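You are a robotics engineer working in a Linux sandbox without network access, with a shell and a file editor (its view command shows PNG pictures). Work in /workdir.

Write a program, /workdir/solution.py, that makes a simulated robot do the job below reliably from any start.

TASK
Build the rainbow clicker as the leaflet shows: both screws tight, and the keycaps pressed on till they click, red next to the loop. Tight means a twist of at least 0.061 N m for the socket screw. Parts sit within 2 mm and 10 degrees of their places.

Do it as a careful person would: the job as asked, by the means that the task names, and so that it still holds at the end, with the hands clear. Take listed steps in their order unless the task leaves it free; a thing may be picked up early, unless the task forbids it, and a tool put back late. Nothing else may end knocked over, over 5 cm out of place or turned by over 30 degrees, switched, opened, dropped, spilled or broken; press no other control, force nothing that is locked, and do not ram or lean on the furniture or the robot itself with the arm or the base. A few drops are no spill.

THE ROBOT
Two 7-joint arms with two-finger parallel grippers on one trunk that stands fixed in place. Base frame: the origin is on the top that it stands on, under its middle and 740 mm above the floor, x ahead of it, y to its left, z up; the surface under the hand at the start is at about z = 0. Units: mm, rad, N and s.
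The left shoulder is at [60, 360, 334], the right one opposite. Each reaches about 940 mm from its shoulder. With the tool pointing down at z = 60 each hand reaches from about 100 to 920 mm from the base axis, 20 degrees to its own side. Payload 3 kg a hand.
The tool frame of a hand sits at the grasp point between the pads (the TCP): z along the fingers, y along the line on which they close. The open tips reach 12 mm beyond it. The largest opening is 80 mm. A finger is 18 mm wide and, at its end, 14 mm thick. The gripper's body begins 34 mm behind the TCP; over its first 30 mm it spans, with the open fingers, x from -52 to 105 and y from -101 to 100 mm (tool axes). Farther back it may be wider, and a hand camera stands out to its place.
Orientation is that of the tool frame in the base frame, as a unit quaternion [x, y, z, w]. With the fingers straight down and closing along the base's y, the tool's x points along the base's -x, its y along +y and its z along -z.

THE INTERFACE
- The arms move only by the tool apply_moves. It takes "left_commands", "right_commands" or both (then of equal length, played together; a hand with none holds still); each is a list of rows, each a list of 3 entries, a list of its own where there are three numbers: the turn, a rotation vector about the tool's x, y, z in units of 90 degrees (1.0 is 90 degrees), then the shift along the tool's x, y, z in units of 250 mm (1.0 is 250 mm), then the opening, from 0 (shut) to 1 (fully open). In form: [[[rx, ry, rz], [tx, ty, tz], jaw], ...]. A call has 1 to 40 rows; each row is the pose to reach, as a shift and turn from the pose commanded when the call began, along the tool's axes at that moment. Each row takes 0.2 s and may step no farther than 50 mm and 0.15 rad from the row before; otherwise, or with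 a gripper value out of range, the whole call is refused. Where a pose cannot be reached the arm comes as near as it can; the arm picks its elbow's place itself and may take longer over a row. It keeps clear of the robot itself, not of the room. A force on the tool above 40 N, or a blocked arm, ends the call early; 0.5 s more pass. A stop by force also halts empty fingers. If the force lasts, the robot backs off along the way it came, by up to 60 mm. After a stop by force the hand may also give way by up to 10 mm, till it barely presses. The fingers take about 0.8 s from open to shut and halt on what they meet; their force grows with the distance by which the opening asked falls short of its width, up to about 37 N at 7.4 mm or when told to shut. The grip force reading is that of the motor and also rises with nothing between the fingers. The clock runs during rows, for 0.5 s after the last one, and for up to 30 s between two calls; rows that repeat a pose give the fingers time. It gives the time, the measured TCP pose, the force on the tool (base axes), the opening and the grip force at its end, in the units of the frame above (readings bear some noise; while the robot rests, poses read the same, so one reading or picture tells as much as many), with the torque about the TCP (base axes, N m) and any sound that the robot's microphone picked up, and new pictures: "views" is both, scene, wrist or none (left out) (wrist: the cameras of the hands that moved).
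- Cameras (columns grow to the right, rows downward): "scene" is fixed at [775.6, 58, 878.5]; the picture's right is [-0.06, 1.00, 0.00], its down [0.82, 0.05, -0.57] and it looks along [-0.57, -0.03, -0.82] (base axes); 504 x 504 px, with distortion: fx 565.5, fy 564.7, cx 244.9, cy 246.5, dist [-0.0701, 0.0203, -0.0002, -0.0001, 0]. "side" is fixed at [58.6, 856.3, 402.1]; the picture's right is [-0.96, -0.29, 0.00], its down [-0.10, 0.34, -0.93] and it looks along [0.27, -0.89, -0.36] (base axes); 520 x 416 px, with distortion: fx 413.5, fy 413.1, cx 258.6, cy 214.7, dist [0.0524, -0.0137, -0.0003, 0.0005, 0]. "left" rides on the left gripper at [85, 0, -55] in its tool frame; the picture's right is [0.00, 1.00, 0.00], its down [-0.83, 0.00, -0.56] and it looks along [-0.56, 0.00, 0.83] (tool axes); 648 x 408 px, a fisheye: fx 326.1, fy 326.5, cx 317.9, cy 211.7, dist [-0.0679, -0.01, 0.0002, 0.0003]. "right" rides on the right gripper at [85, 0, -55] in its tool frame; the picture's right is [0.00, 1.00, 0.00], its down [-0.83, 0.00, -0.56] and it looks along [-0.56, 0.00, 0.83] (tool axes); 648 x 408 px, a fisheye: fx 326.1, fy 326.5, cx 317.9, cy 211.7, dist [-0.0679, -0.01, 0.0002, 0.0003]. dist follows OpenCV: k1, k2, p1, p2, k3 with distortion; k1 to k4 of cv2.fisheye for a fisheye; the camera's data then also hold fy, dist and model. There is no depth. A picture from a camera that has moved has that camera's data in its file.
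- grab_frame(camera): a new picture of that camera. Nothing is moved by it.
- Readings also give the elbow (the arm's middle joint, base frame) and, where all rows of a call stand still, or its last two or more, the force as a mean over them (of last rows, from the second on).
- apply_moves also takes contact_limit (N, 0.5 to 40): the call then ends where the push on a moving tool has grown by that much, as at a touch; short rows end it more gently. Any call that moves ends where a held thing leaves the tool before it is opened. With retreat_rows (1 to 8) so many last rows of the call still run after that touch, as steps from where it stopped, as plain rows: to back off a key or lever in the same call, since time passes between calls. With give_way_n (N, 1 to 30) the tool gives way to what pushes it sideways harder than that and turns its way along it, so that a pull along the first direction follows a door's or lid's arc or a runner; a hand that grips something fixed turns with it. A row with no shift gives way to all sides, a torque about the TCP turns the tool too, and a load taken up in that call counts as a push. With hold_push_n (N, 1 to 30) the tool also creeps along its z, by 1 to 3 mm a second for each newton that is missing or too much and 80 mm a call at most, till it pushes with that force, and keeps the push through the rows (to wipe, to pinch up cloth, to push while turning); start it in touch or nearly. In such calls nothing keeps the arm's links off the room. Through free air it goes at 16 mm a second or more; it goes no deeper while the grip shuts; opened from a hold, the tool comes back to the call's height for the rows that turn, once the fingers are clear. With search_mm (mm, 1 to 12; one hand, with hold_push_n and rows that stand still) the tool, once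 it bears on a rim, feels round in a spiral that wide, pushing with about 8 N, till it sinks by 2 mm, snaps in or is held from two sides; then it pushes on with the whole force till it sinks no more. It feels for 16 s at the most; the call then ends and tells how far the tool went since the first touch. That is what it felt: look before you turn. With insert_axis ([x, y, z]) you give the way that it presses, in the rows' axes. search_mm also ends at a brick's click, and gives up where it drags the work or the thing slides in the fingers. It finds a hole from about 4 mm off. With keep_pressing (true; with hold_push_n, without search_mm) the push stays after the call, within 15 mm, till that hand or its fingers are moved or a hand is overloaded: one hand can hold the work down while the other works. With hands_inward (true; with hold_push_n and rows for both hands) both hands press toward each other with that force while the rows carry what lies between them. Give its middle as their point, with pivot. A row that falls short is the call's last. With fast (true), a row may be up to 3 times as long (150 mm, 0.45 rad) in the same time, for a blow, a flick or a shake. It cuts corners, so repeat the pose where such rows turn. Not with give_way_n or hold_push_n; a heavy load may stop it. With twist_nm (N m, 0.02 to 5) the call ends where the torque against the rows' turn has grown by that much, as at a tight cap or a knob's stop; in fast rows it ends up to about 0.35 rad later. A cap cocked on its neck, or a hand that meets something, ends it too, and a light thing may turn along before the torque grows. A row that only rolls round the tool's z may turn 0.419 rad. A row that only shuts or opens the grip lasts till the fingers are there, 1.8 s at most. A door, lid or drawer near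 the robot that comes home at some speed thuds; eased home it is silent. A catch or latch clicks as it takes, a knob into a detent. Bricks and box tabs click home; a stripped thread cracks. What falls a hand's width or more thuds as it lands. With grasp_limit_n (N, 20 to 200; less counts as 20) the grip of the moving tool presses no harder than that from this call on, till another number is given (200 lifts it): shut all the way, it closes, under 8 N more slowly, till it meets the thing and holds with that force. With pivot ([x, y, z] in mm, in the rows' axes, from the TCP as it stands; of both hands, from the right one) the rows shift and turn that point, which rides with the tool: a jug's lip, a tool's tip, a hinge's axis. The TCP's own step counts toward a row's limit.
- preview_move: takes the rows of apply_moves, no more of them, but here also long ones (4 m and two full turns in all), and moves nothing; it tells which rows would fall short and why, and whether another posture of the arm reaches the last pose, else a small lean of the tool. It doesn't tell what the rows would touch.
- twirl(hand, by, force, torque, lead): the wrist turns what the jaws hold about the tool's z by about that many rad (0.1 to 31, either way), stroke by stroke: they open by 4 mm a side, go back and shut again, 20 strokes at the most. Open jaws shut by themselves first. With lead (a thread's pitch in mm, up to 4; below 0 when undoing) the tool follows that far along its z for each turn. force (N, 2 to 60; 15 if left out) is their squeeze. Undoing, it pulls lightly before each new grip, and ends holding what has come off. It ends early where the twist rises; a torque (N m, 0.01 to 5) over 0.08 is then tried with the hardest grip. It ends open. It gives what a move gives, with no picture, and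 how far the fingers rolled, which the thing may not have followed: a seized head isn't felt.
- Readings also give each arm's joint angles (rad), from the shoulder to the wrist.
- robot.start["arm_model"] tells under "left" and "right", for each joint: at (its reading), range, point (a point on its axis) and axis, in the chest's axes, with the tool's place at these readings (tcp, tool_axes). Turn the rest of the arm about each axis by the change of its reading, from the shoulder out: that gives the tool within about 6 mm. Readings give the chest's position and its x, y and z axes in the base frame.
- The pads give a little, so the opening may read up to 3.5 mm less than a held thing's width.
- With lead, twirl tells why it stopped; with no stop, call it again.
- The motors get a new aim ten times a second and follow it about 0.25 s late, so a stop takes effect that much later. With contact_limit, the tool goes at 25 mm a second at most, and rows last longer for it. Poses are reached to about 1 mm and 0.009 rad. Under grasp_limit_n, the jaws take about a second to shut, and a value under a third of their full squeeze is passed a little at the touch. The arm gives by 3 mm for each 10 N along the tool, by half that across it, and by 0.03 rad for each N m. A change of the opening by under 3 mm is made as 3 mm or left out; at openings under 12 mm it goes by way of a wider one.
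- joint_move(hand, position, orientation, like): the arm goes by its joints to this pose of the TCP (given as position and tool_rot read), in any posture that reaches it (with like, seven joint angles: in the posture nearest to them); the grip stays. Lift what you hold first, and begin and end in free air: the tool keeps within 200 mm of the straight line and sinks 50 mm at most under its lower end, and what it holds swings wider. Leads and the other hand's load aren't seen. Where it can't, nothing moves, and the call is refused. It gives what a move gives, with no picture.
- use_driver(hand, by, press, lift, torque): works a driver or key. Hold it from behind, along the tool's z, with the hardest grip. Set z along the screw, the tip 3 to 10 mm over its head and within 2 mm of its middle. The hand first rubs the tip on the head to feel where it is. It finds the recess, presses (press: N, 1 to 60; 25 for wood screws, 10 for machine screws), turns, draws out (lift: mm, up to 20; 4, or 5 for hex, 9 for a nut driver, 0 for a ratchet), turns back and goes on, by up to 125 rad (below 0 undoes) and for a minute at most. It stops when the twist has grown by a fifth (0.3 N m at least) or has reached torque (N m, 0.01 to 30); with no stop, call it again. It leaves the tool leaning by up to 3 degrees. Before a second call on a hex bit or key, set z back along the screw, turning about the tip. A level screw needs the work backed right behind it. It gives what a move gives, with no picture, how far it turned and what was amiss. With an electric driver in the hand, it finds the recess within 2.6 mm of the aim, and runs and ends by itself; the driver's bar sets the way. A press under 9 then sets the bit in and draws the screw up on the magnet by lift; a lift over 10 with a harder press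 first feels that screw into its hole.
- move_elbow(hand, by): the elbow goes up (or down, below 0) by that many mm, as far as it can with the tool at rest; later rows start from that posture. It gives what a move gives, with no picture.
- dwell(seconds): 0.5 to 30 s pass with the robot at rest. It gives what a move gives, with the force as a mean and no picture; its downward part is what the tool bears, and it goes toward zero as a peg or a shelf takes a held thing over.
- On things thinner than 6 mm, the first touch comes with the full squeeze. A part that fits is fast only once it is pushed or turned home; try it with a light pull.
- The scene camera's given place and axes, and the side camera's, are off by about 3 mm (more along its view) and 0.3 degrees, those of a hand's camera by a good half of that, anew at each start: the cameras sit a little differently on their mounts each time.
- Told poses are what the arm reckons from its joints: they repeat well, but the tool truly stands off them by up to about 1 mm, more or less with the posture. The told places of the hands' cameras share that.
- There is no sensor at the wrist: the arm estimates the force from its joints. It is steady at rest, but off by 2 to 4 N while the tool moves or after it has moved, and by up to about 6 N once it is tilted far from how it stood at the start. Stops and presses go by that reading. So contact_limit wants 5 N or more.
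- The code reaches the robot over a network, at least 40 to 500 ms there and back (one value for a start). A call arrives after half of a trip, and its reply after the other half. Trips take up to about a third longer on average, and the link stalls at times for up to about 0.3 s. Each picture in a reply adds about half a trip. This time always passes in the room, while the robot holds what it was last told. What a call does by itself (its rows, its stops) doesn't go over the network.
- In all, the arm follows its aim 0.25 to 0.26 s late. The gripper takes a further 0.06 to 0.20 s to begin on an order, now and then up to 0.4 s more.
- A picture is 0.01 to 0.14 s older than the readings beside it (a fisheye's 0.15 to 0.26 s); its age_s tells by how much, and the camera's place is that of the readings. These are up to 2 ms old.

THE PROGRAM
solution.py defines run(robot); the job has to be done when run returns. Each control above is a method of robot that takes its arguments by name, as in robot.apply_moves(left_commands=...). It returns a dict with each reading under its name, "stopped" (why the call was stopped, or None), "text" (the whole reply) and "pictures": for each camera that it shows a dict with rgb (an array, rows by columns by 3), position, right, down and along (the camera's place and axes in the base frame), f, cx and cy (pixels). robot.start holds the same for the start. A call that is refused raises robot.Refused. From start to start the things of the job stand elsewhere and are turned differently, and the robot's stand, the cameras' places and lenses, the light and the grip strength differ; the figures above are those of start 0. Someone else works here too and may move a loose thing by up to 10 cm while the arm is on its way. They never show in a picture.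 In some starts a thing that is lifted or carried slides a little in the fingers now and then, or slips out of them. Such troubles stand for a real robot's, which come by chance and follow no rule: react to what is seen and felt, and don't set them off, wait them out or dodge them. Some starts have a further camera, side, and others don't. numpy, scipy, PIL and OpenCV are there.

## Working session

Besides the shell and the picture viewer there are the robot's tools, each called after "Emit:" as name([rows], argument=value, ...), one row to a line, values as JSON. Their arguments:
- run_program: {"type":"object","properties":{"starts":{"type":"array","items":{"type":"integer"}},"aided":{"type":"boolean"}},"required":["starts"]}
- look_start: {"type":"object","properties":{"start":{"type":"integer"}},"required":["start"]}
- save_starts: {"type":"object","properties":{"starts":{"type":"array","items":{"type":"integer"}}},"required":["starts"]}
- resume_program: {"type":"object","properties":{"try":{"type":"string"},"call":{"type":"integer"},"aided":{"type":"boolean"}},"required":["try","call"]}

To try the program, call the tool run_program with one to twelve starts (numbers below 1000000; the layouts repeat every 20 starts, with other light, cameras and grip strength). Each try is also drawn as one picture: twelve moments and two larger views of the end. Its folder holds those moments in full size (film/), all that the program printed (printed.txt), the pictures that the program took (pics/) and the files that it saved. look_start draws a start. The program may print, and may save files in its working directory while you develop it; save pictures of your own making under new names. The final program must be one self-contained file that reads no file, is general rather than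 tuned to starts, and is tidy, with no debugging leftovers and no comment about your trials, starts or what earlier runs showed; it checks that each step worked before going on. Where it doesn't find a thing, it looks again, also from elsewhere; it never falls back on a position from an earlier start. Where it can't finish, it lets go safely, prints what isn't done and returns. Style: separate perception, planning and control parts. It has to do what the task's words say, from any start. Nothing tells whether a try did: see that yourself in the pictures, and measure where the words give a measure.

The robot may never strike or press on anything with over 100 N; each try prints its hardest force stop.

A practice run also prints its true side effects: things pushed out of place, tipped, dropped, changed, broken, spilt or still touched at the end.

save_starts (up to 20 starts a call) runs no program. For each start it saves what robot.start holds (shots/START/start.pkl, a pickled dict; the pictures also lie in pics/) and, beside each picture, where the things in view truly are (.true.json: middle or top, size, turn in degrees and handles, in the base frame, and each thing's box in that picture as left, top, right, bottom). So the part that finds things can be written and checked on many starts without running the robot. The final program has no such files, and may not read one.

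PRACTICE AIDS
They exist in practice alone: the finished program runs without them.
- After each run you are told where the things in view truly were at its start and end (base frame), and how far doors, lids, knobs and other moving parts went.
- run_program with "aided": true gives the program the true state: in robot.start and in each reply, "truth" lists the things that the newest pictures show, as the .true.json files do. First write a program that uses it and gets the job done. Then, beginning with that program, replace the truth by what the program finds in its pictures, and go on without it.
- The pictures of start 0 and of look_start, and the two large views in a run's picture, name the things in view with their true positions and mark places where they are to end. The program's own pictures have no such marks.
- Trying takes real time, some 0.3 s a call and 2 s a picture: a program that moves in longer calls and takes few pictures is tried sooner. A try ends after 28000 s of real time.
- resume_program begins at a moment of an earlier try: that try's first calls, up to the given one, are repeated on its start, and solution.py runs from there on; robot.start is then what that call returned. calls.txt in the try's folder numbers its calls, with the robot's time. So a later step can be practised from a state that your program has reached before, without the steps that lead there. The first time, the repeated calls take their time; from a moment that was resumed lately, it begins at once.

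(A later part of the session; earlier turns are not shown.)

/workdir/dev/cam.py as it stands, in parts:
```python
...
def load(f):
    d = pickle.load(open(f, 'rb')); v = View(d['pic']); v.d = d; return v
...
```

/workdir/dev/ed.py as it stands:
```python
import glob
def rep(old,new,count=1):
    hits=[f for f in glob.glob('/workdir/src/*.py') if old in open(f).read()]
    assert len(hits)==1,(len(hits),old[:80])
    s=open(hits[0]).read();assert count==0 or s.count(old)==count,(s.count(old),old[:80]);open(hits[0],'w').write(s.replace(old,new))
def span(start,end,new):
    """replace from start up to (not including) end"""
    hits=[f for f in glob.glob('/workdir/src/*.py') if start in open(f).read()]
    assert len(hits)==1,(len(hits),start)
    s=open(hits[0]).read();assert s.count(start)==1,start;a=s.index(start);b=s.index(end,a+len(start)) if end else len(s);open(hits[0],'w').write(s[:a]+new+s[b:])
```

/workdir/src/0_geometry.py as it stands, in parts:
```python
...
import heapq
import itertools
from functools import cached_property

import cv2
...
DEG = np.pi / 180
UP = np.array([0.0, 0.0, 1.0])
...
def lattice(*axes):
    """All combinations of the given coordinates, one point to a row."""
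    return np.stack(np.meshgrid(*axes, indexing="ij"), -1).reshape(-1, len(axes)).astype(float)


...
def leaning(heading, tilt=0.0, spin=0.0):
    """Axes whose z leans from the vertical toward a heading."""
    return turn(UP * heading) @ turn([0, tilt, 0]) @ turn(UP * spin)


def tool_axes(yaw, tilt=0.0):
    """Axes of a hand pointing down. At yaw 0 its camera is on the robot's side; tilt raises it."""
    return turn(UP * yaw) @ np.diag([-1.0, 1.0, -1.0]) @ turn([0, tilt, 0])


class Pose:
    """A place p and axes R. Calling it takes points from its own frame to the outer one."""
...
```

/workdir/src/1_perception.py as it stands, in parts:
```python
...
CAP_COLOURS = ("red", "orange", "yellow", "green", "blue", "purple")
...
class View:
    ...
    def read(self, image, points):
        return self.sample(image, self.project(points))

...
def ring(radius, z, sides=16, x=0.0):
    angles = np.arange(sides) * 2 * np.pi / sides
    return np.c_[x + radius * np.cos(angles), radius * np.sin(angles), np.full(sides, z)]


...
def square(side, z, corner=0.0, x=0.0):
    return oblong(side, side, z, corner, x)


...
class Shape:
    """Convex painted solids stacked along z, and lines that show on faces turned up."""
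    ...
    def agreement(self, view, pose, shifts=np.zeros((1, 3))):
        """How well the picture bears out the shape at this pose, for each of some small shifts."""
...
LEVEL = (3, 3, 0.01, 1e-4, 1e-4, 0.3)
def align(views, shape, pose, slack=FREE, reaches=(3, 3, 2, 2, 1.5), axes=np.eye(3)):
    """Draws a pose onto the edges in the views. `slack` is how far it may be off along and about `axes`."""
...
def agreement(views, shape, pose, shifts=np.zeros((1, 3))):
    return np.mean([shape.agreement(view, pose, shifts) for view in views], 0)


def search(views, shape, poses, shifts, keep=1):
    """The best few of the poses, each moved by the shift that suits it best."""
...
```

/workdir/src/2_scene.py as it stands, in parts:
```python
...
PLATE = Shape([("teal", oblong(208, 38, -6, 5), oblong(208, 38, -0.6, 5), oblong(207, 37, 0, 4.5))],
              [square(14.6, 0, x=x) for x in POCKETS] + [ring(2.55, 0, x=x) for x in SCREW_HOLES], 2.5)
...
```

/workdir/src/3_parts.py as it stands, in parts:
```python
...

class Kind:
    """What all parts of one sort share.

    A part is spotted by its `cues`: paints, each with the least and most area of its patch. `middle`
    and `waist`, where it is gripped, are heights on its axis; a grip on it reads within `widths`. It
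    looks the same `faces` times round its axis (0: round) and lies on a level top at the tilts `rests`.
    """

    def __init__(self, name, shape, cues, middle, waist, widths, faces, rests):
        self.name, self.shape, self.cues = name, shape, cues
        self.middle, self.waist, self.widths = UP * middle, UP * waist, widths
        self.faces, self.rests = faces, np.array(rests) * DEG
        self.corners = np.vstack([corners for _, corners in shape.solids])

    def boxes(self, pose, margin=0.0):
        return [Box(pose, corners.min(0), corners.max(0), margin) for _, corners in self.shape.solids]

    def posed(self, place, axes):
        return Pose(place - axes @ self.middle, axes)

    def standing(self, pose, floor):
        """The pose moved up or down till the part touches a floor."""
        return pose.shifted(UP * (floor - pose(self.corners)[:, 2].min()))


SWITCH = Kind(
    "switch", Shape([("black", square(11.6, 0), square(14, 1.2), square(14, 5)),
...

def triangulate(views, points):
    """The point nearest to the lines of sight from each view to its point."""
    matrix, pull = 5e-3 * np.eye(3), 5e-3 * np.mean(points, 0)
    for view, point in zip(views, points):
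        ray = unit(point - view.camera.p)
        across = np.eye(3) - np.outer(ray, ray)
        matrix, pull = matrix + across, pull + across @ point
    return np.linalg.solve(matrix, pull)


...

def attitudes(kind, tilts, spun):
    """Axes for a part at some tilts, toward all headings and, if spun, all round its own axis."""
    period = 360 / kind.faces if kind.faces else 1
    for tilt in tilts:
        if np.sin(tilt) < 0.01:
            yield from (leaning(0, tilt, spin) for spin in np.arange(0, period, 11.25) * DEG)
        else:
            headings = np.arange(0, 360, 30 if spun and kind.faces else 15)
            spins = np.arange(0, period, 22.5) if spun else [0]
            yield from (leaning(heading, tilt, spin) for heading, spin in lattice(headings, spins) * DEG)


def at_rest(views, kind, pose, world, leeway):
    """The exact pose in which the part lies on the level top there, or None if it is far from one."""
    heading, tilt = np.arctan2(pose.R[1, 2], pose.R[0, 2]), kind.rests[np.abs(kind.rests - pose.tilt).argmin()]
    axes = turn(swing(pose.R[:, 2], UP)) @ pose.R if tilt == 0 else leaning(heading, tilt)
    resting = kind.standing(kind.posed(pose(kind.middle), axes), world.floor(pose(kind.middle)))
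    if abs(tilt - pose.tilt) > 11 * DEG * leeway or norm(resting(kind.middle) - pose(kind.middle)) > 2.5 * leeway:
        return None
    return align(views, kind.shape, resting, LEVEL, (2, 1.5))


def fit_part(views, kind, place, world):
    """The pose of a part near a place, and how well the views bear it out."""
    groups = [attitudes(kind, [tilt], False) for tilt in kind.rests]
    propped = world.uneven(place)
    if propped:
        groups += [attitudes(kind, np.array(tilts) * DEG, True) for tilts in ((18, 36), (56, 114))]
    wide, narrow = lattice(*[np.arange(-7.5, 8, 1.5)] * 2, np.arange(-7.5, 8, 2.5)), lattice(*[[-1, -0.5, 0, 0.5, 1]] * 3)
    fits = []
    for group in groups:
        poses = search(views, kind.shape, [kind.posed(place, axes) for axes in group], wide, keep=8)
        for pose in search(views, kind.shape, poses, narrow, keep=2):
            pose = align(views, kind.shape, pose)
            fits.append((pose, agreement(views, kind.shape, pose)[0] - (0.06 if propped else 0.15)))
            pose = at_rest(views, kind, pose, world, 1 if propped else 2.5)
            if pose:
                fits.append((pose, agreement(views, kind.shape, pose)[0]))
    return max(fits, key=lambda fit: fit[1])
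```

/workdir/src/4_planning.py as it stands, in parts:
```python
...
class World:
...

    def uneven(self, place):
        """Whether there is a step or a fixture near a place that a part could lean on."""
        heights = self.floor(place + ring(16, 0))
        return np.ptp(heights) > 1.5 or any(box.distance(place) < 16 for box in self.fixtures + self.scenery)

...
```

View /workdir/start0/pics/000_scene.png

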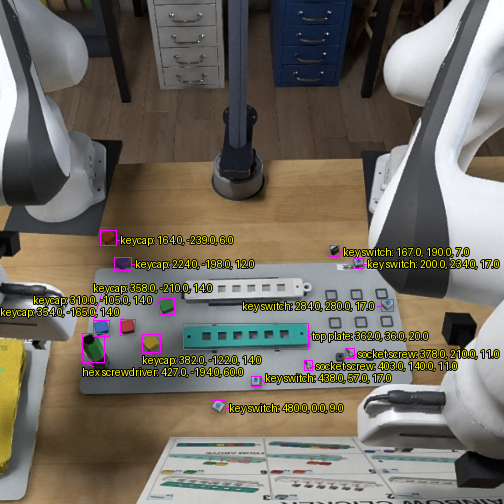

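```bash
cd /workdir && cat dev/t_fit.py dev/t_survey.py dev/lib0.py dev/mont.py; ls runs; ls runs/015_start0 | head -80; cat shots/0/pics/*scene*.true.json | head -150
```

```text
exec(open('dev/dv.py').read())
what=sys.argv[1];res=[]
for d in sorted(glob.glob('runs/01[45]_start*')):
    pairs=pickle.load(open(d+'/pairs.pkl','rb'));W,SV=wld(d,pairs[0][1])
    for t,a,b in pairs:
        if what not in t['name']: continue
        V=[ld(d,a),ld(d,b)];c=np.array(t['centre']);t0=time.time()
        t=min([u for u in V[1].d['truth']+V[0].d['truth'] if u['name']==t['name']] or [t],key=lambda u:norm(c-u['centre']));c=np.array(t['centre'])
        kind=SWITCH if what=='switch' else SCREW if what=='screw' else max(CAPS,key=lambda k:sum(v.read(v.paint([*k.cues][0]),c+lattice([-5,0,5],[-5,0,5],[0])).sum() for v in V))
        S=sorted(sightings(V,kind,W),key=lambda s:norm(s[0]-c))
        if not S or norm(S[0][0]-c)>15:
            print(d[14:],a,'NOT SPOTTED');res.append((-1,[crop(v,c,text=f'{d[14:]} {a} none',n=200) for v in V]));continue
        p,s=fit_part(V,kind,S[0][0],W);e=p(UP*MID.get(kind.name,6.5))-c
        ey=wrap(p.yaw/DEG-t['yaw'],90) if t['tilt']<60 and kind.faces else 0
        bad=norm(e)>2 or abs(p.tilt/DEG-t['tilt'])>6 or abs(ey)>4
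        if bad: print(d[14:],a,kind.name,f"s{s:.2f} e{e} tilt {p.tilt/DEG:.0f}/{t['tilt']} yaw {ey:.0f} n{len(S)} {time.time()-t0:.1f}s")
        res.append((s-bad,[crop(v,c,[(kind.shape,p)],text=f'{d[14:]} {a} {s:.2f}',n=200) for v in V]))
res.sort(key=lambda r:r[0]);print(len(res),np.round([r[0] for r in res],2))
mont([i for r in res[:12] for i in r[1]],8)
exec(open('dev/dv.py').read())
ims=[]
for d in sorted(glob.glob('runs/013_start*')):
    t0=time.time();V=[old(f'{d}/sv{k}.pkl') for k in range(6)]
    T={t['name']:t for v in V for t in v.d['truth']}
    p=spot_plate(V,16)
    p=search(V,PLATE,[p],lattice(*[np.arange(-4,5,1.)]*2,np.arange(-8,9,2.)))[0]
    (p,c),m=calibrate(V,[PLATE,case_shape()],[p,p@Pose([0,-90,1])])
    kit=p@Pose(-PLATE_REST)
    g={h:white_balance([v for v in V if v.hand==h],kit) for h in HANDS}
    V=[old(f'{d}/sv{k}.pkl') for k in range(6)]
    for v in V: v.rgb*=g[v.hand];v.camera=v.told.nudged(m[v.hand])
    L=find_leaflet(V,kit);C=find_cloths(V,kit)
    lt=T.get('clicker leaflet')
    print(d[14:],p.p-T['top plate']['centre'],kit.inverse(c.p),round(p.yaw/DEG-c.yaw/DEG,2),'leaf',lt and (L.levelled().inverse(lt['centre']),round(L.yaw/DEG-90-lt['yaw'],1)),[np.round(b.half*2) for b in C],round(time.time()-t0,1))
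    for v in (V[2],V[3]):
        im=v.rgb*(.5+.5*v.clear[...,None]).astype(np.float32)
        for b in C+[Box(L,(0,-210,0),(1,210,305))]: drawbox(im,v,b)
        ims.append(cv2.resize(im,None,fx=.7,fy=.7,interpolation=cv2.INTER_AREA))
mont(ims[:16],4)
import numpy as np, cv2, pickle, time
from scipy.spatial.transform import Rotation as Rot

def down(yaw=0.0):
    return Rot.from_euler('z', yaw).as_matrix() @ np.diag([-1., 1., -1.])

class Arm:
    def __init__(s, robot, name, st):
        s.r, s.name, s.st = robot, name, st
    @property
    def p(s): return np.array(s.st['last'][s.name + '_position'], float)
    @property
    def R(s): return Rot.from_quat(s.st['last'][s.name + '_tool_rot']).as_matrix()
    def get(s, k): return s.st['last'][s.name + '_' + k]
    jaw = 1.0
    def rows(s, p, R, step=45., astep=0.14):
        dp = s.R.T @ (np.array(p, float) - s.p)
        rv = Rot.from_matrix(s.R.T @ R).as_rotvec()
        n = max(1, int(np.ceil(max(np.linalg.norm(dp) / step, np.linalg.norm(rv) / astep))))
        return [[list(rv * i / n / (np.pi / 2)), list(dp * i / n / 250), s.jaw] for i in range(1, n + 1)]
    def do(s, rows, **kw):
        r = s.r.apply_moves(**{s.name + '_commands': rows}, **kw)
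        s.st['last'] = {**s.st['last'], **r}
        if r['stopped']: print('STOP', s.name, r['stopped'])
        return r
    def move(s, p, R=None, step=45., astep=0.14, fix=0, **kw):
        R = s.R if R is None else R
        r = s.do(s.rows(p, R, step, astep), **kw)
        for i in range(fix):
            print('   err', np.round(s.p - p, 2), np.round(Rot.from_matrix(s.R.T @ R).as_rotvec(), 4))
            r = s.do(s.rows(p, R))
        return r
    def grip(s, mm, **kw):
        s.jaw = mm / 80
        return s.do([[[0, 0, 0], [0, 0, 0], s.jaw]], **kw)
    def shot(s, tag, cam=None):
        r = s.r.grab_frame(camera=cam or s.name)
        pic = r['pictures'][cam or s.name]
        pickle.dump(dict(pic=pic, p=s.p, R=s.R, truth=r.get('truth'), hand=s.name, width=s.get('grip_width')), open(tag + '.pkl', 'wb'))
        return r

def arms(robot):
    st = {'last': dict(robot.start)}
    return Arm(robot, 'left', st), Arm(robot, 'right', st)

def pose(yaw, tilt=0.):
    return down(np.radians(yaw)) @ Rot.from_euler('y', np.radians(tilt)).as_matrix()

class Kin:
    def __init__(s, m, chest):
        s.at = np.array(m['at']); s.lo, s.hi = np.array(m['range']).T
        s.pt = np.array(m['point']) + chest; s.ax = np.array(m['axis']); s.ax /= np.linalg.norm(s.ax, axis=1)[:, None]
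        s.tcp = np.array(m['tcp']) + chest; s.R = np.array(m['tool_axes']).T
    def fk(s, q):
        Rs = Rot.from_rotvec(s.ax * (q - s.at)[:, None]).as_matrix()
        R, t = np.eye(3), np.zeros(3); pts, axs = [], []
        for i in range(7):
            pts.append(R @ s.pt[i] + t); axs.append(R @ s.ax[i])
            t = t + R @ (s.pt[i] - Rs[i] @ s.pt[i]); R = R @ Rs[i]
        return R @ s.tcp + t, R @ s.R, np.array(pts), np.array(axs)
    def ik(s, p, R, q, it=60):
        q = np.array(q, float)
        for _ in range(it):
            pp, RR, pts, axs = s.fk(q)
            e = np.r_[(p - pp) / 300, Rot.from_matrix(R @ RR.T).as_rotvec()]
            if np.abs(e).max() < 1e-3: break
            J = np.vstack([np.cross(axs, pp - pts).T / 300, axs.T])
            e *= min(1, .3 / np.linalg.norm(e))
            dq = J.T @ np.linalg.solve(J @ J.T + 1e-3 * np.eye(6), e)
            bad = (q + dq < s.lo + .05) | (q + dq > s.hi - .05)
            if bad.any():
                J[:, bad] = 0; dq = J.T @ np.linalg.solve(J @ J.T + 1e-3 * np.eye(6), e)
            q = np.clip(q + dq, s.lo + .05, s.hi - .05)
        return q, np.abs(e).max()

def shot(a, tag, views='wrist'):
    r = a.do([[[0, 0, 0], [0, 0, 0], a.jaw]], views=views)
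    pic = r['pictures'][a.name]
    pickle.dump(dict(pic=pic, p=a.p, R=a.R, truth=r.get('truth'), hand=a.name, width=a.get('grip_width'), rd={k: v for k, v in r.items() if k not in ('pictures', 'truth')}), open(tag + '.pkl', 'wb'))
    return r
Arm.shot = shot
_log = open('log.txt', 'w')
def log(*a): print(*a, file=_log, flush=True)
def brief(a, r=None):
    r = r or a.st['last']; n = a.name
    extra = {k: v for k, v in r.items() if not (k.startswith(('left_', 'right_', 'chest')) or k in ('text', 'pictures', 'truth', 'arm_model', 'time_s') or 'joints allow' in k or 'stops so' in k or 'stopped in' in k) and v is not None}
    return f"{r[n+'_position']} F{r[n+'_contact_force']} w{r[n+'_grip_width']} g{r[n+'_finger_force']} {extra or ''}"
def fine(a, p, R, tol=.3, n=5):
    p = np.array(p, float); a.move(p, R)
    for i in range(n):
        e = p - a.p; rv = Rot.from_matrix(a.R.T @ R).as_rotvec()
        if np.abs(e).max() <= tol and np.abs(rv).max() < .009: break
        g = 1 if i == 0 and np.abs(e).max() > 1 else .6
        a.move(a.p + g * e, a.R @ Rot.from_rotvec(rv * .5).as_matrix())
    log('  fine', i, np.round(a.p - p, 2))
def near(r, name, p):
    ts = [t for t in r.get('truth') or [] if t['name'] == name]
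    if not ts: return None
    t = min(ts, key=lambda t: np.linalg.norm(np.array(t['centre']) - p)); return t['centre'], t['yaw'], t['tilt']
def B(u, v=0, z=0):
    a = np.radians(-85.1); return np.array([271.7 + u * np.cos(a) - v * np.sin(a), 28.2 + u * np.sin(a) + v * np.cos(a), 23.5 + z])
def push(A, n, step=1., lim=30):
    for i in range(n):
        r=A.do([[[0,0,0],list(A.R.T@[0,0,-step/250]),A.jaw]]*2); log('   ',brief(A,r))
        if abs(r[A.name+'_contact_force'][2])>lim: break
def unit(a): return np.array([np.cos(np.radians(a)),np.sin(np.radians(a)),0])
Z=np.array([0,0,1.])
import sys,pickle,numpy as np
from PIL import Image
def load(f):
    if f.endswith('.pkl'): return Image.fromarray(pickle.load(open(f,'rb'))['pic']['rgb'])
    return Image.open(f).convert('RGB')
def mont(ims,cols,out,scale=1):
    w=max(i.size[0] for i in ims);h=max(i.size[1] for i in ims)
    W=Image.new('RGB',(w*cols,h*((len(ims)+cols-1)//cols)))
    for k,i in enumerate(ims): W.paste(i,(w*(k%cols),h*(k//cols)))
    if scale!=1: W=W.resize((int(W.size[0]*scale),int(W.size[1]*scale)),Image.BICUBIC)
    W.save(out)
if __name__=='__main__':
    cols=int(sys.argv[1]);scale=float(sys.argv[2]);crop=sys.argv[3]
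    ims=[load(f) for f in sys.argv[4:]]
    if crop=='r': ims=[i.rotate(180) for i in ims]
    elif crop!='-': ims=[i.crop(tuple(map(int,crop.split(',')))) for i in ims]
    mont(ims,cols,'/workdir/pics/a.png',scale)
002_start19
003_start0
004_start0
005_start0
006_start0
007_start0
008_start0
009_start0
010_start0
011_start0
012_start0
013_start0
013_start1
013_start10
013_start12
013_start13
013_start16
013_start18
013_start19
013_start2
013_start5
013_start7
013_start8
014_start16
015_start0
015_start1
015_start10
015_start12
015_start13
015_start18
015_start19
015_start5
calls.txt
film
film.png
log.txt
pairs.pkl
pics
printed.txt
solution.py
v000.pkl
v001.pkl
v002.pkl
v003.pkl
v004.pkl
v005.pkl
v006.pkl
v007.pkl
v008.pkl
v009.pkl
v010.pkl
v011.pkl
v012.pkl
v013.pkl
v014.pkl
v015.pkl
v016.pkl
v017.pkl
v018.pkl
v019.pkl
v020.pkl
v021.pkl
v022.pkl
v023.pkl
v024.pkl
v025.pkl
v026.pkl
v027.pkl
v028.pkl
v029.pkl
v030.pkl
v031.pkl
v032.pkl
v033.pkl
v034.pkl
v035.pkl
v036.pkl
v037.pkl
v038.pkl
v039.pkl
v040.pkl
v041.pkl
v042.pkl
v043.pkl
v044.pkl
v045.pkl
{"time_s": 0.0, "things": [{"name": "key switch", "centre": [167.0, 190.0, 7.0], "size": [16.0, 16.0, 19.0], "yaw": 40.0, "tilt": 100, "foot_top_z": [-3.0, 16.0], "box": [329, 245, 339, 256]}, {"name": "key switch", "centre": [200.0, 234.0, 17.0], "size": [16.0, 16.0, 19.0], "yaw": 102.0, "tilt": 0, "foot_top_z": [8.0, 27.0], "box": [353, 258, 363, 268]}, {"name": "key switch", "centre": [284.0, 280.0, 17.0], "size": [16.0, 16.0, 19.0], "yaw": -49.0, "tilt": 0, "foot_top_z": [8.0, 27.0], "box": [381, 299, 393, 311]}, {"name": "key switch", "centre": [480.0, 0.0, 9.0], "size": [16.0, 16.0, 19.0], "yaw": -30.0, "tilt": 0, "foot_top_z": [0.0, 19.0], "box": [211, 400, 225, 413]}, {"name": "key switch", "centre": [438.0, 57.0, 17.0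], "size": [16.0, 16.0, 19.0], "yaw": -90.0, "tilt": 0, "foot_top_z": [8.0, 27.0], "box": [251, 376, 261, 386]}, {"name": "key switch", "centre": [205.0, 395.0, 9.0], "size": [16.0, 16.0, 19.0], "yaw": 9.0, "tilt": 0, "foot_top_z": [0.0, 19.0]}, {"name": "top plate", "centre": [362.0, 36.0, 20.0], "size": [208.0, 38.0, 6.0], "yaw": -85.0, "tilt": 0, "foot_top_z": [17.0, 23.0], "box": [183, 323, 308, 349]}, {"name": "keycap", "centre": [354.0, -165.0, 14.0], "size": [22.0, 22.0, 13.0], "yaw": -75.0, "tilt": 0, "foot_top_z": [8.0, 21.0], "box": [120, 319, 135, 335]}, {"name": "keycap", "centre": [164.0, -239.0, 6.0], "size": [22.0, 22.0, 13.0], "yaw": 135.0, "tilt": 0, "foot_top_z": [0.0, 13.0], "box": [100, 230, 116, 245]}, {"name": "keycap", "centre": [382.0, -122.0, 14.0], "size": [22.0, 22.0, 13.0], "yaw": 134.0, "tilt": 0, "foot_top_z": [8.0, 21.0], "box": [142, 334, 160, 352]}, {"name": "keycap", "centre": [310.0, -105.0, 14.0], "size": [22.0, 22.0, 13.0], "yaw": 29.0, "tilt": 0, "foot_top_z": [8.0, 21.0], "box": [159, 298, 174, 314]}, {"name": "keycap", "centre": [358.0, -210.0, 14.0], "size": [22.0, 22.0, 13.0], "yaw": -68.0, "tilt": 0, "foot_top_z": [8.0, 21.0], "box": [93, 320, 109, 336]}, {"name": "keycap", "centre": [224.0, -198.0, 12.0], "size": [22.0, 22.0, 13.0], "yaw": -34.0, "tilt": 23, "foot_top_z": [0.0, 23.0], "box": [114, 257, 131, 270]}, {"name": "socket screw", "centre": [378.0, 210.0, 11.0], "size": [8.0, 8.0, 17.0], "yaw": -95.0, "tilt": 80, "foot_top_z": [4.0, 17.0], "box": [345, 348, 354, 358]}, {"name": "socket screw", "centre": [403.0, 140.0, 11.0], "size": [8.0, 8.0, 17.0], "yaw": -94.0, "tilt": 80, "foot_top_z": [4.0, 17.0], "box": [304, 360, 312, 370]}, {"name": "hex screwdriver", "centre": [427.0, -194.0, 60.0], "size": [27.0, 23.0, 105.0],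 "yaw": -85.0, "tilt": 0, "foot_top_z": [8.0, 113.0], "box": [82, 333, 104, 362]}]}
```

```bash
cd /workdir && cat > /tmp/l.py <<'E'
import json,glob,numpy as np
for s in range(20):
    T=[]
    for f in sorted(glob.glob(f'shots/{s}/pics/*.true.json')):
        for t in json.load(open(f))['things']:
            if all(t['centre']!=u['centre'] for u in T): T.append(t)
    ab={'key switch':'S','keycap':'C','socket screw':'W','top plate':'P','hex screwdriver':'D'}
    print(s,' '.join(f"{ab[t['name']]}({t['centre'][0]:.0f},{t['centre'][1]:.0f}{',t'+str(t['tilt']) if t['tilt'] and not (t['tilt']==80 and 'screw' in t['name']) else ''}{',y%d'%t['yaw'] if 'plate' in t['name'] else ''})" for t in sorted(T,key=lambda t:t['name']) if t['name'] in ab), sorted({t['name'] for t in T if t['name'] not in ab}))
E
python /tmp/l.py; cat runs/015_start0/printed.txt | head -30; cat runs/015_start0/log.txt | head -40
```

```text
0 D(427,-194) S(167,190,t100) S(200,234) S(284,280) S(480,0) S(438,57) S(205,395) C(354,-165) C(164,-239) C(382,-122) C(310,-105) C(358,-210) C(224,-198,t23) W(378,210) W(403,140) P(362,36,y-85) []
1 S(174,74) S(125,240) S(285,281,t123) S(405,-86) S(312,118) S(240,215) C(302,-215) C(155,-286) C(305,-170) C(76,-53) C(300,-260) C(257,-236) W(402,126) W(380,95) P(338,-17,y-93) ['clicker leaflet']
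2 D(406,-359) S(175,190) S(304,190) S(191,51) S(388,66) S(383,-74) S(49,98) C(362,-315) C(196,-377) C(346,-275) C(275,-289) C(356,-404,t38) C(214,-314) W(439,76) W(410,27) P(342,-128,y-85) []
3 D(442,-318) S(270,170) S(237,123) S(166,235) S(444,-240) S(341,130) S(198,56) C(369,-290) C(292,-372,t28) C(364,-246) C(302,-224) C(397,-348) C(239,-326,t35) W(457,137) W(417,27) P(374,-89,y-84) []
4 D(371,-300) S(240,237) S(193,62) S(349,229) S(428,-57) S(455,152) S(240,312) C(305,-258) C(93,-168) C(310,-213) C(255,-208) C(304,-336,t33) C(211,-255) W(422,142) W(436,27) P(350,-62,y-96) []
5 S(278,343,t100) S(302,405) S(101,191) S(498,228,t123) S(417,96) S(175,202) C(314,-155) C(226,-238) C(319,-110) C(283,-94) C(298,-242) C(174,-195,t21) W(401,227) W(418,168) P(362,41,y-97) ['clicker leaflet']
6 S(178,142) S(73,182) S(278,334) S(369,-47) S(381,-139) S(264,263) C(240,-221) C(141,-257) C(245,-176) C(89,-155) C(234,-266) C(185,-215) W(341,152) W(356,77) P(287,-25,y-97) ['clicker leaflet']
7 D(366,-210) S(241,243) S(288,385) S(179,222,t123) S(461,65,t123) S(455,25,t123) S(248,374) C(290,-170) C(239,-241,t36) C(303,-125) C(180,-144) C(284,-245,t24) C(244,-166) W(415,251) W(349,209) P(339,28,y-94) []
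8 D(392,-189) S(233,154) S(234,373) S(254,261) S(442,-34) S(423,106) S(271,213) C(325,-129) C(189,-209,t33) C(341,-91) C(253,-79) C(342,-208) C(194,-125,t45) W(530,253) W(483,228) P(360,49,y-93) []
9 D(385,-214) S(210,134) S(148,272) S(252,196) S(454,217) S(417,48) S(219,187) C(316,-179) C(237,-266) C(316,-134) C(229,-137) C(306,-242) C(172,-152) W(360,211) W(420,171) P(343,21,y-91) []
10 D(397,-194) S(166,164,t35) S(169,309) S(196,362) S(438,31) S(433,114) S(149,259,t123) C(324,-164) C(248,-230) C(321,-119) C(222,-152) C(336,-238,t30) C(132,-121) W(327,257) W(423,177,t116) P(336,38,y-86) []
11 S(203,77) S(200,130) S(210,253) S(465,33) S(390,64) S(269,286) C(348,-196) C(233,-293,t23) C(363,-139) C(197,-128) C(375,-273,t27) C(307,-259) W(396,234) W(447,164) P(352,6,y-84) ['folded yellow t-shirt']
12 D(353,-83) S(240,358) S(182,366) S(150,413) S(405,286) S(318,16) S(254,458) C(282,-50) C(212,-110) C(280,-5) C(157,-30) C(292,-104) C(141,-113) W(405,337) W(353,243) P(300,151,y-88) []
13 S(254,100) S(283,136) S(68,-97) S(389,-191) S(422,-253) S(104,112) C(310,-387) C(177,-413,t24) C(310,-342) C(221,-332) C(311,-432) C(270,-387) W(450,-6) W(410,-94) P(334,-187,y-89) ['clicker leaflet']
14 S(123,144) S(181,210) S(173,260) S(382,139) S(428,191) S(160,159) C(314,-169) C(258,-245,t31) C(312,-124) C(175,-124,t22) C(316,-214) C(259,-172) W(329,206) W(433,130) P(329,32,y-87) ['clicker leaflet']
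15 D(394,-235) S(291,308) S(222,155) S(129,213) S(319,224) S(431,43) S(233,212) C(325,-199) C(233,-242) C(325,-154) C(255,-128) C(383,-285) C(206,-202) W(377,190) W(462,136) P(352,1,y-91) []
16 D(393,-187) S(224,315) S(308,365) S(169,320,t123) S(424,27) S(485,145) S(296,194) C(323,-153) C(230,-209) C(322,-108) C(203,-138) C(334,-193) C(268,-153) W(381,271) W(357,226) P(346,48,y-89) []
17 D(396,-189) S(170,222) S(184,317) S(284,243) S(438,154) S(419,277) S(289,354) C(325,-158) C(139,-85) C(323,-113) C(155,-136) C(327,-203) C(270,-160) W(413,240) W(346,170) P(341,43,y-87) []
18 S(245,196) S(-5,74) S(124,54) S(342,13) S(371,-189) S(91,219) C(288,-310) C(180,-358) C(283,-266) C(153,-288,t34) C(293,-355) C(234,-317) W(350,95) W(276,47) P(290,-109,y-83) ['clicker leaflet']
19 D(352,-226) S(167,113) S(284,184) S(232,304) S(431,-46) S(375,-10) S(173,203) C(307,-186) C(214,-269) C(289,-141) C(157,-119,t22) C(285,-262,t43) C(230,-181) W(439,230,t38) W(432,72) P(326,12,y-95) []
  37.5   take see the kit right c36 [321.36  31.55 128.3 ] y180.0 t180.0 [ 0.58  0.16  0.39  2.5  -0.13  0.5   1.07] cpu0.0
  41.1   take see the kit right c42 [326.05 -50.72 125.91] y100.0 t170.0 [0.54 0.   0.34 2.75 0.46 0.3  1.86] cpu0.2
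  44.9   take see the kit right c36 [388.45  31.55 100.61] y180.0 t140.0 [0.35 0.58 0.4  1.95 0.25 1.2  0.58] cpu0.0
  50.0    elbow 0.6 0.6 [ 0.  -0.1  0. ]
  50.0   take see the kit right c36 [316.86  36.05 128.3 ] y-90.0 t180.0 [ 0.37  0.18  0.6   2.49 -0.21  0.5  -0.43] cpu0.0
  54.4    elbow 0.69 0.69 [ 0.26 -0.34 -0.05]
  54.4   take see the kit right c36 [294.37  35.51 125.91] y-10.0 t170.0 [ 0.33  0.17  0.69  2.54 -0.62  0.48 -1.41] cpu0.0
  61.3   take park right c0 [ 380. -540.  430.] y180.0 t180.0 [-0.61 -0.61  0.08  2.4   0.04  1.35 -0.55] cpu0.0
  66.9    elbow 0.6 0.6 [-0.  -0.1  0. ]
  66.9   take see the kit left c36 [321.36  31.55 128.3 ] y180.0 t180.0 [ 0.29  0.04  0.6   2.67 -0.04  0.44  0.93] cpu0.1
  70.3   take see the kit left c36 [320.83  54.04 125.91] y-100.0 t170.0 [ 0.3  -0.02  0.59  2.77  0.47  0.3   1.85] cpu0.0
  74.1   take see the kit left c36 [388.45  31.55 100.61] y180.0 t140.0 [0.11 0.52 0.54 2.1  0.17 1.15 0.56] cpu0.0
  79.1    elbow 0.88 0.88 [-0.1 -0.1  0.5]
  79.1   take see the kit left c36 [316.86  27.05 128.3 ] y90.0 t180.0 [ 0.02  0.05  0.88  2.67 -0.09  0.44 -0.59] cpu0.0
  83.5    elbow 0.9 0.9 [-0.02  0.    0.1 ]
  83.5   take see the kit left c36 [294.37  27.58 125.91] y10.0 t170.0 [ 0.04  0.01  0.9   2.73 -0.48  0.37 -1.58] cpu0.0
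  84.5 kit [271.79  28.28   6.9 ] y-85.0 t0.0 {'left': array([ 0.45,  1.11, -0.19, -0.  ,  0.  ,  0.  ]), 'right': array([-1.74, -2.6 ,  0.32,  0.  ,  0.  , -0.  ])}
  89.9    elbow 0.65 0.66 [-0.25  0.37 -0.11]
  89.9   take key switch left c48 [222.36 269.51 164.56] y150.0 t135.0 [-0.7  -0.11  0.66  2.69 -0.35  1.24 -0.36] cpu0.1
  97.5    elbow 0.79 0.54 [-0.07  0.04 -0.16]
  97.5   take key switch left c5 [260.94 219.93  57.13] y120.0 t150.0 [-0.16  0.21  0.54  2.7  -0.61  0.8  -0.11] cpu0.1
 103.8    elbow 0.63 0.41 [-0.05  0.02  0.37]
 103.8   take key switch left c8 [181.45 166.13  45.28] y120.0 t135.0 [ 0.28  0.32  0.41  2.63 -0.41  1.02  0.04] cpu0.2
 110.4   take socket screw left c3 [349.06 160.12  60.24] y120.0 t165.0 [ 0.08  0.28  0.3   2.54 -0.45  0.59 -0.26] cpu0.1
 116.7   take key switch left c5 [177.07 126.45  47.13] y150.0 t150.0 [0.17 0.12 0.48 2.91 0.03 0.64 0.11] cpu0.2
 123.5   take socket screw left c3 [402.88  82.34  60.24] y150.0 t165.0 [ 0.14  0.35  0.29  2.41 -0.2   0.67  0.08] cpu0.1
 129.6   take key switch left c3 [466.72   7.    66.24] y180.0 t165.0 [0.21 0.41 0.3  2.29 0.02 0.69 0.49] cpu0.1
 140.0   take key switch left c3 [480.12  57.66  58.24] y-30.0 t165.0 [ 0.24  0.53  0.46  2.28 -1.17  0.27 -1.93] cpu0.1
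 146.8   take keycap left c3 [310.12 -47.34  63.24] y-30.0 t165.0 [ 0.53  0.53  0.58  2.28 -1.2   0.43 -1.53] cpu0.1
 152.6   take keycap left c3 [382.12 -64.34  63.24] y-30.0 t165.0 [ 0.47  0.62  0.56  2.14 -1.13  0.45 -1.71] cpu0.1
 158.1   take keycap left c3 [ 354.12 -107.34   63.24] y-30.0 t165.0 [ 0.56  0.68  0.58  2.04 -1.1   0.53 -1.69] cpu0.1
 165.0   take keycap left c3 [ 252.94 -148.12   61.24] y-60.0 t165.0 [ 0.66  0.64  0.64  2.18 -1.24  0.42 -1.88] cpu0.1
 173.7    elbow 0.64 0.19 [-0.37  0.02  0.  ]
 173.7   take keycap left c3 [ 386.94 -160.12   63.24] y-60.0 t165.0 [ 0.94  0.6   0.19  2.09 -0.52  0.22 -2.62] cpu0.1
 177.2    preview no left [ 213.88 -267.94   55.24] y-150.0 t165.0  row 15 (row 15: the arm would meet the other arm; short by 67.0 mm and 0.0 rad; no clear posture reach
 177.2    preview no left [ 213.88 -267.94   55.24] y-150.0 t165.0  row 16 (row 16: the arm would meet the robot's body; short by 61.0 mm and 0.0 rad; no clear posture re
 177.2    preview no left [ 213.88 -267.94   55.24] y-150.0 t165.0  row 14, 15, 17 (row 14: the arm would meet the other arm; short by 9.0 mm and 0.227 rad; no clear post
 177.2    preview no left [ 187.06 -178.93   46.13] y-60.0 t150.0  row 6, 7, 8, 9 (row 6: the arm would meet the robot's body; short by 28.0 mm and 0.017 rad; another po
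 177.2    preview no left [ 187.06 -178.93   46.13] y-60.0 t150.0  row 7, 8, 9, 10, 11 (row 7: the arm would meet the robot's body; short by 28.0 mm and 0.017 rad; anoth
 177.2    preview no left [ 187.06 -178.93   46.13] y-60.0 t150.0  row 7, 8, 9, 10, 11, 12 (row 7: the arm would meet the robot's body; short by 28.0 mm and 0.017 rad; a
```

View /workdir/runs/015_start0/film.png

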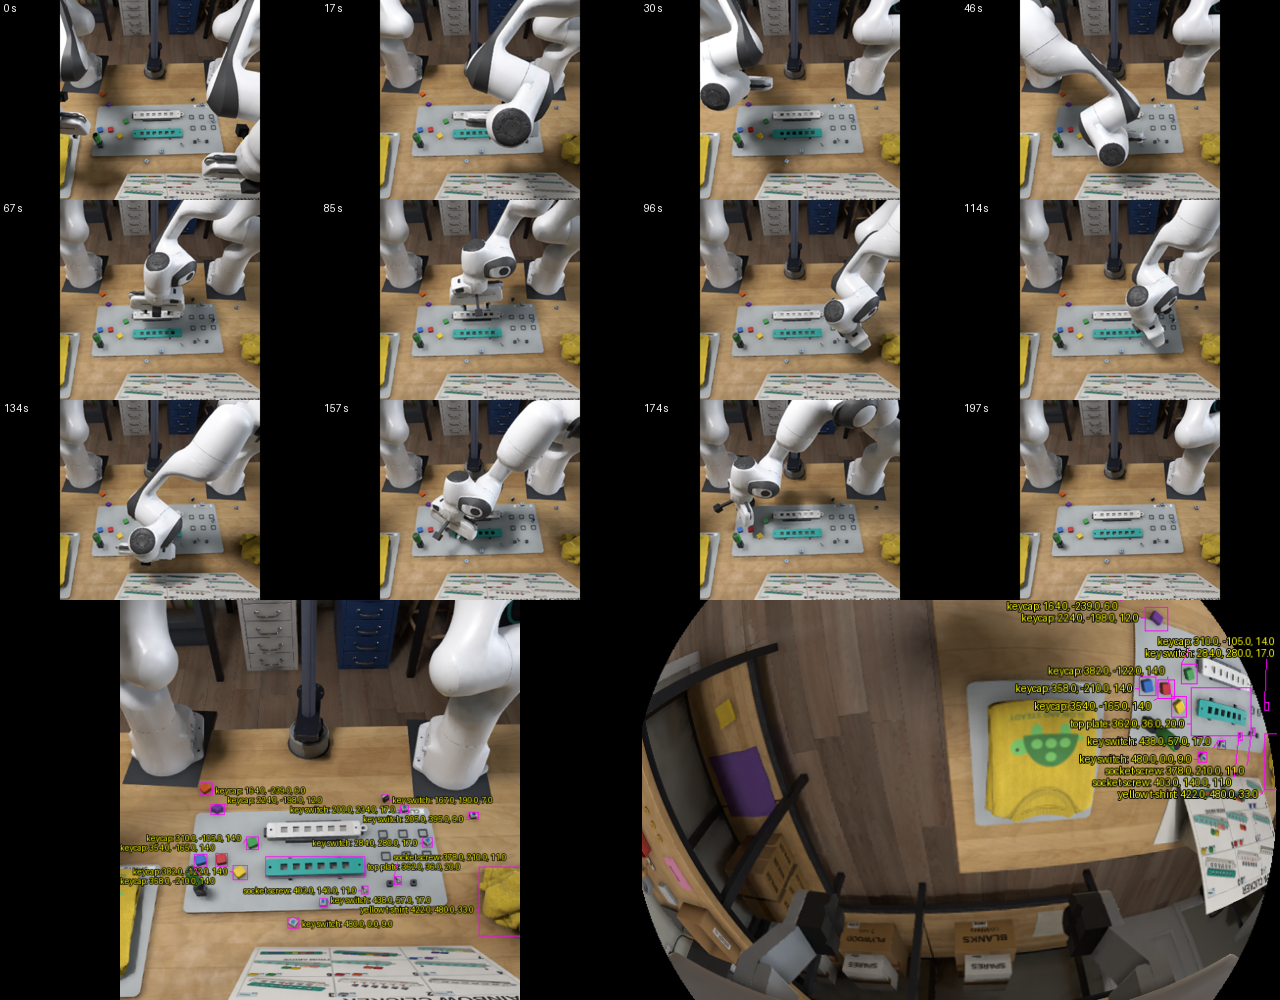

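```bash
cd /workdir && cat > /tmp/e.py <<'E'
exec(open('dev/ed.py').read())
span('def at_rest(',None,'''def fit_part(views, kind, place, world):
    """The pose of a part near a place, how well the views bear it out, and whether it lies flat."""
    shape, across = kind.shape, np.arange(-7.5, 7.6, kind.shape.pitch)
    fits = []
    for tilt, floor in lattice(kind.rests, np.unique(world.floor(place + ring(10, 0)))):
        poses = [kind.standing(kind.posed(place, axes), floor) for axes in attitudes(kind, [tilt], False)]
        for pose in search(views, shape, poses, lattice(across, across, [0]), keep=3):
            pose = align(views, shape, pose, LEVEL)
            flat = world.bears(kind, pose, floor)
            fits.append((pose, agreement(views, shape, pose)[0] - 0.1 * (not flat) - 0.04 * (tilt != kind.rests[0]), flat))
    if world.uneven(place) or max(fit[1] for fit in fits) < kind.convincing + 0.15:
        for tilts in kind.leans:
            poses = [kind.posed(place, axes) for axes in attitudes(kind, np.array(tilts) * DEG, True)]
            poses = search(views, shape, poses, lattice(across, across, across[::2]), keep=8)
            for pose in search(views, shape, poses, lattice(*[np.arange(-1, 1.1, 0.5)] * 3), keep=2):
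                pose = align(views, shape, pose)
                fits.append((pose, agreement(views, shape, pose)[0] - 0.06, False))
    return max(fits, key=lambda fit: fit[1])


''')
span('class Kind:','    def boxes(self, pose','''@dataclass(eq=False)
class Kind:
    """What all parts of one sort share."""
    name: str
    shape: Shape
    cues: dict  # the paints that it is spotted by, each with the least and most area of its patch
    convincing: float  # the agreement with pictures from which it counts as found
    middle: np.ndarray
    waist: np.ndarray  # where it is gripped to be laid down elsewhere
    hold: Pose  # its pose in the hand when it is built in or used
    width: float  # across that hold
    faces: int  # how often it looks the same round its axis; 0 if it is round
    rests: tuple  # the tilts at which it lies on a level top, first the one to take it from
    leans: tuple = ()  # groups of tilts at which it may lean on something

    @cached_property
    def corners(self):
        return np.vstack([corners for _, corners in self.shape.solids])

''')
span('SWITCH = Kind(','def triangulate','''def hanging(depth):
    """The pose in the hand of an upright part whose origin is that far beyond the grasp point."""
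    return Pose(UP * depth, tool_axes(0))


SWITCH_BODY = [("black", square(11.6, 0), square(14, 1.2), square(14, 5))]
SWITCH_TOP = [("black", square(15.8, 5), square(15.8, 5.8)),
              ("grey", square(13.9, 5.8), square(13.9, 10.5), square(12, 11.6))]
SWITCH_STEM = [("stem", square(6.5, 11.6), square(6.5, 15.4)), ("stem", ring(2, 15.4, 8), ring(2, 18.6, 8))]
SWITCH = Kind(
    "switch", Shape(SWITCH_BODY + SWITCH_TOP + SWITCH_STEM, pitch=1.2), {"stem": (7, 140), "black": (90, 350)},
    convincing=0.3, middle=UP * 9.3, waist=UP * 8, hold=hanging(19.4), width=13.9, faces=4,
    rests=(0, 100, 123), leans=((18, 36), (56, 114)))
SCREW = Kind(
    "screw", Shape([("steel", ring(2.3, 0), ring(2.3, 12)), ("steel", ring(4.05, 12), ring(4.05, 16.8))], pitch=1.0),
    {"steel": (20, 330)}, convincing=0.45, middle=UP * 10, waist=UP * 14.4,
    hold=Pose([4.5, 0, 10.6], tool_axes(0, 50 * DEG).T) @ Pose(UP * -14.4), width=8.1, faces=0,
    rests=(80, 180), leans=((0, 20, 35, 50), (65, 80, 95), (110, 125, 140)))
CAPS = [Kind(
    f"{colour} keycap",
    Shape([(colour, square(21, 0, 2.8), square(21.8, 1, 2.8), square(21.1, 11.5, 2.8), square(19, 13, 2.3))]),
    {colour: (130, 950)}, convincing=0.45, middle=UP * 6.5, waist=UP * 7, hold=hanging(15), width=21.8, faces=4,
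    rests=(0, 92), leans=((15, 28), (42, 60))) for colour in CAP_COLOURS]
TOP_PLATE = Kind(
    "top plate", PLATE, {"teal": (2000, 12000)}, convincing=0.3, middle=UP * -3, waist=UP * -3, hold=hanging(6.5),
    width=38, faces=2, rests=(0,), leans=((0, 10),))
DRIVER = Kind(
    "screwdriver", Shape([("steel", ring(2.3, 0), ring(2.3, 45)), ("green", ring(13.5, 45, 6), ring(13.5, 105, 6))],
                         pitch=2.5),
    {"green": (300, 2400)}, convincing=0.3, middle=UP * 75, waist=UP * 85, hold=hanging(85), width=23.4, faces=6,
    rests=(0, 90))


@dataclass(eq=False)
class Part:
    """A part on the table, in a hand or built in."""
    kind: Kind
    pose: Pose
    backing: float = 0.0  # how many views show something like it there
    measured: bool = False
    flat: bool = False
    held: Pose = None  # its pose in the hand
    seat: Pose = None  # its pose in the case

    @property
    def place(self):
        return self.pose(self.kind.middle)

    @property
    def ready(self):
        """Whether it lies so that it can be taken in the hold in which it is built in."""
        return self.flat and abs(self.pose.tilt - self.kind.rests[0] * DEG) < 0.06


''')
span('def attitudes(','def fit_part','''def attitudes(kind, tilts, spun):
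    """Axes for a part at some tilts (degrees), toward all headings and, if spun, all round its own axis."""
    period = 360 / kind.faces if kind.faces else 1
    for tilt in tilts:
        if tilt % 180 == 0:
            angles = lattice([0], [tilt], np.arange(0, period, 11.25))
        elif spun and kind.faces:
            angles = lattice(np.arange(0, 360, 30), [tilt], np.arange(0, period, 22.5))
        else:
            angles = lattice(np.arange(0, 360, 15), [tilt], [0])
        yield from (leaning(*triple) for triple in angles * DEG)


''')
rep("attitudes(kind, np.array(tilts) * DEG, True)","attitudes(kind, tilts, True)")
rep("import itertools\n","import itertools\nfrom dataclasses import dataclass\n")
rep('''    def uneven(self, place):''','''    def bears(self, kind, pose, floor):
        """Whether a part can lie in this pose on a floor of that height, without sinking into anything."""
        corners = pose(kind.middle + 0.85 * (kind.corners - kind.middle))
        return abs(self.floor(pose(kind.middle)) - floor) < 0.1 and (corners[:, 2] > self.floor(corners)).all()

    def uneven(self, place):''')
E
python /tmp/e.py && sed -i 's/p,s=fit_part/p,s,fl=fit_part/; s/{a} {s:.2f}/{a} {s:.2f} {int(fl)}/' dev/t_fit.py && (python dev/t_fit.py cap; cp pics/a.png pics/b.png) && python dev/t_fit.py screw
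```

```text
1 32 green keycap s0.72 e[0.88 0.19 5.14] tilt 92/0 yaw 1 n1 0.2s
1 44 orange keycap s0.82 e[0.11 0.46 3.36] tilt 27/0 yaw 0 n1 0.7s
10 44 blue keycap s0.88 e[-1.01 -0.72  0.95] tilt 34/30 yaw 5 n1 0.7s
51 [-0.28 -0.18 -0.12  0.63  0.68  0.69  0.71  0.75  0.79  0.79  0.79  0.8   0.81  0.82  0.83  0.84  0.84  0.84  0.84  0.84  0.84  0.85  0.86  0.86  0.86  0.86  0.86  0.86
  0.86  0.86  0.86  0.87  0.87  0.87  0.87  0.88  0.88  0.88  0.89  0.89  0.89  0.9   0.9   0.91  0.91  0.92  0.93  0.94  0.94  0.95  0.97]
13 24 screw s0.19 e[-0.93  0.46 -0.63] tilt 68/80 yaw 0 n18 1.1s
19 20 screw s0.51 e[-6.63  5.4   3.22] tilt 80/38 yaw 0 n8 1.2s
5 30 screw s0.56 e[2.78 0.09 4.77] tilt 141/80 yaw 0 n16 1.1s
18 [-0.81 -0.49 -0.44  0.44  0.49  0.52  0.53  0.59  0.61  0.63  0.66  0.66  0.69  0.7   0.74  0.76  0.76  0.78]
```

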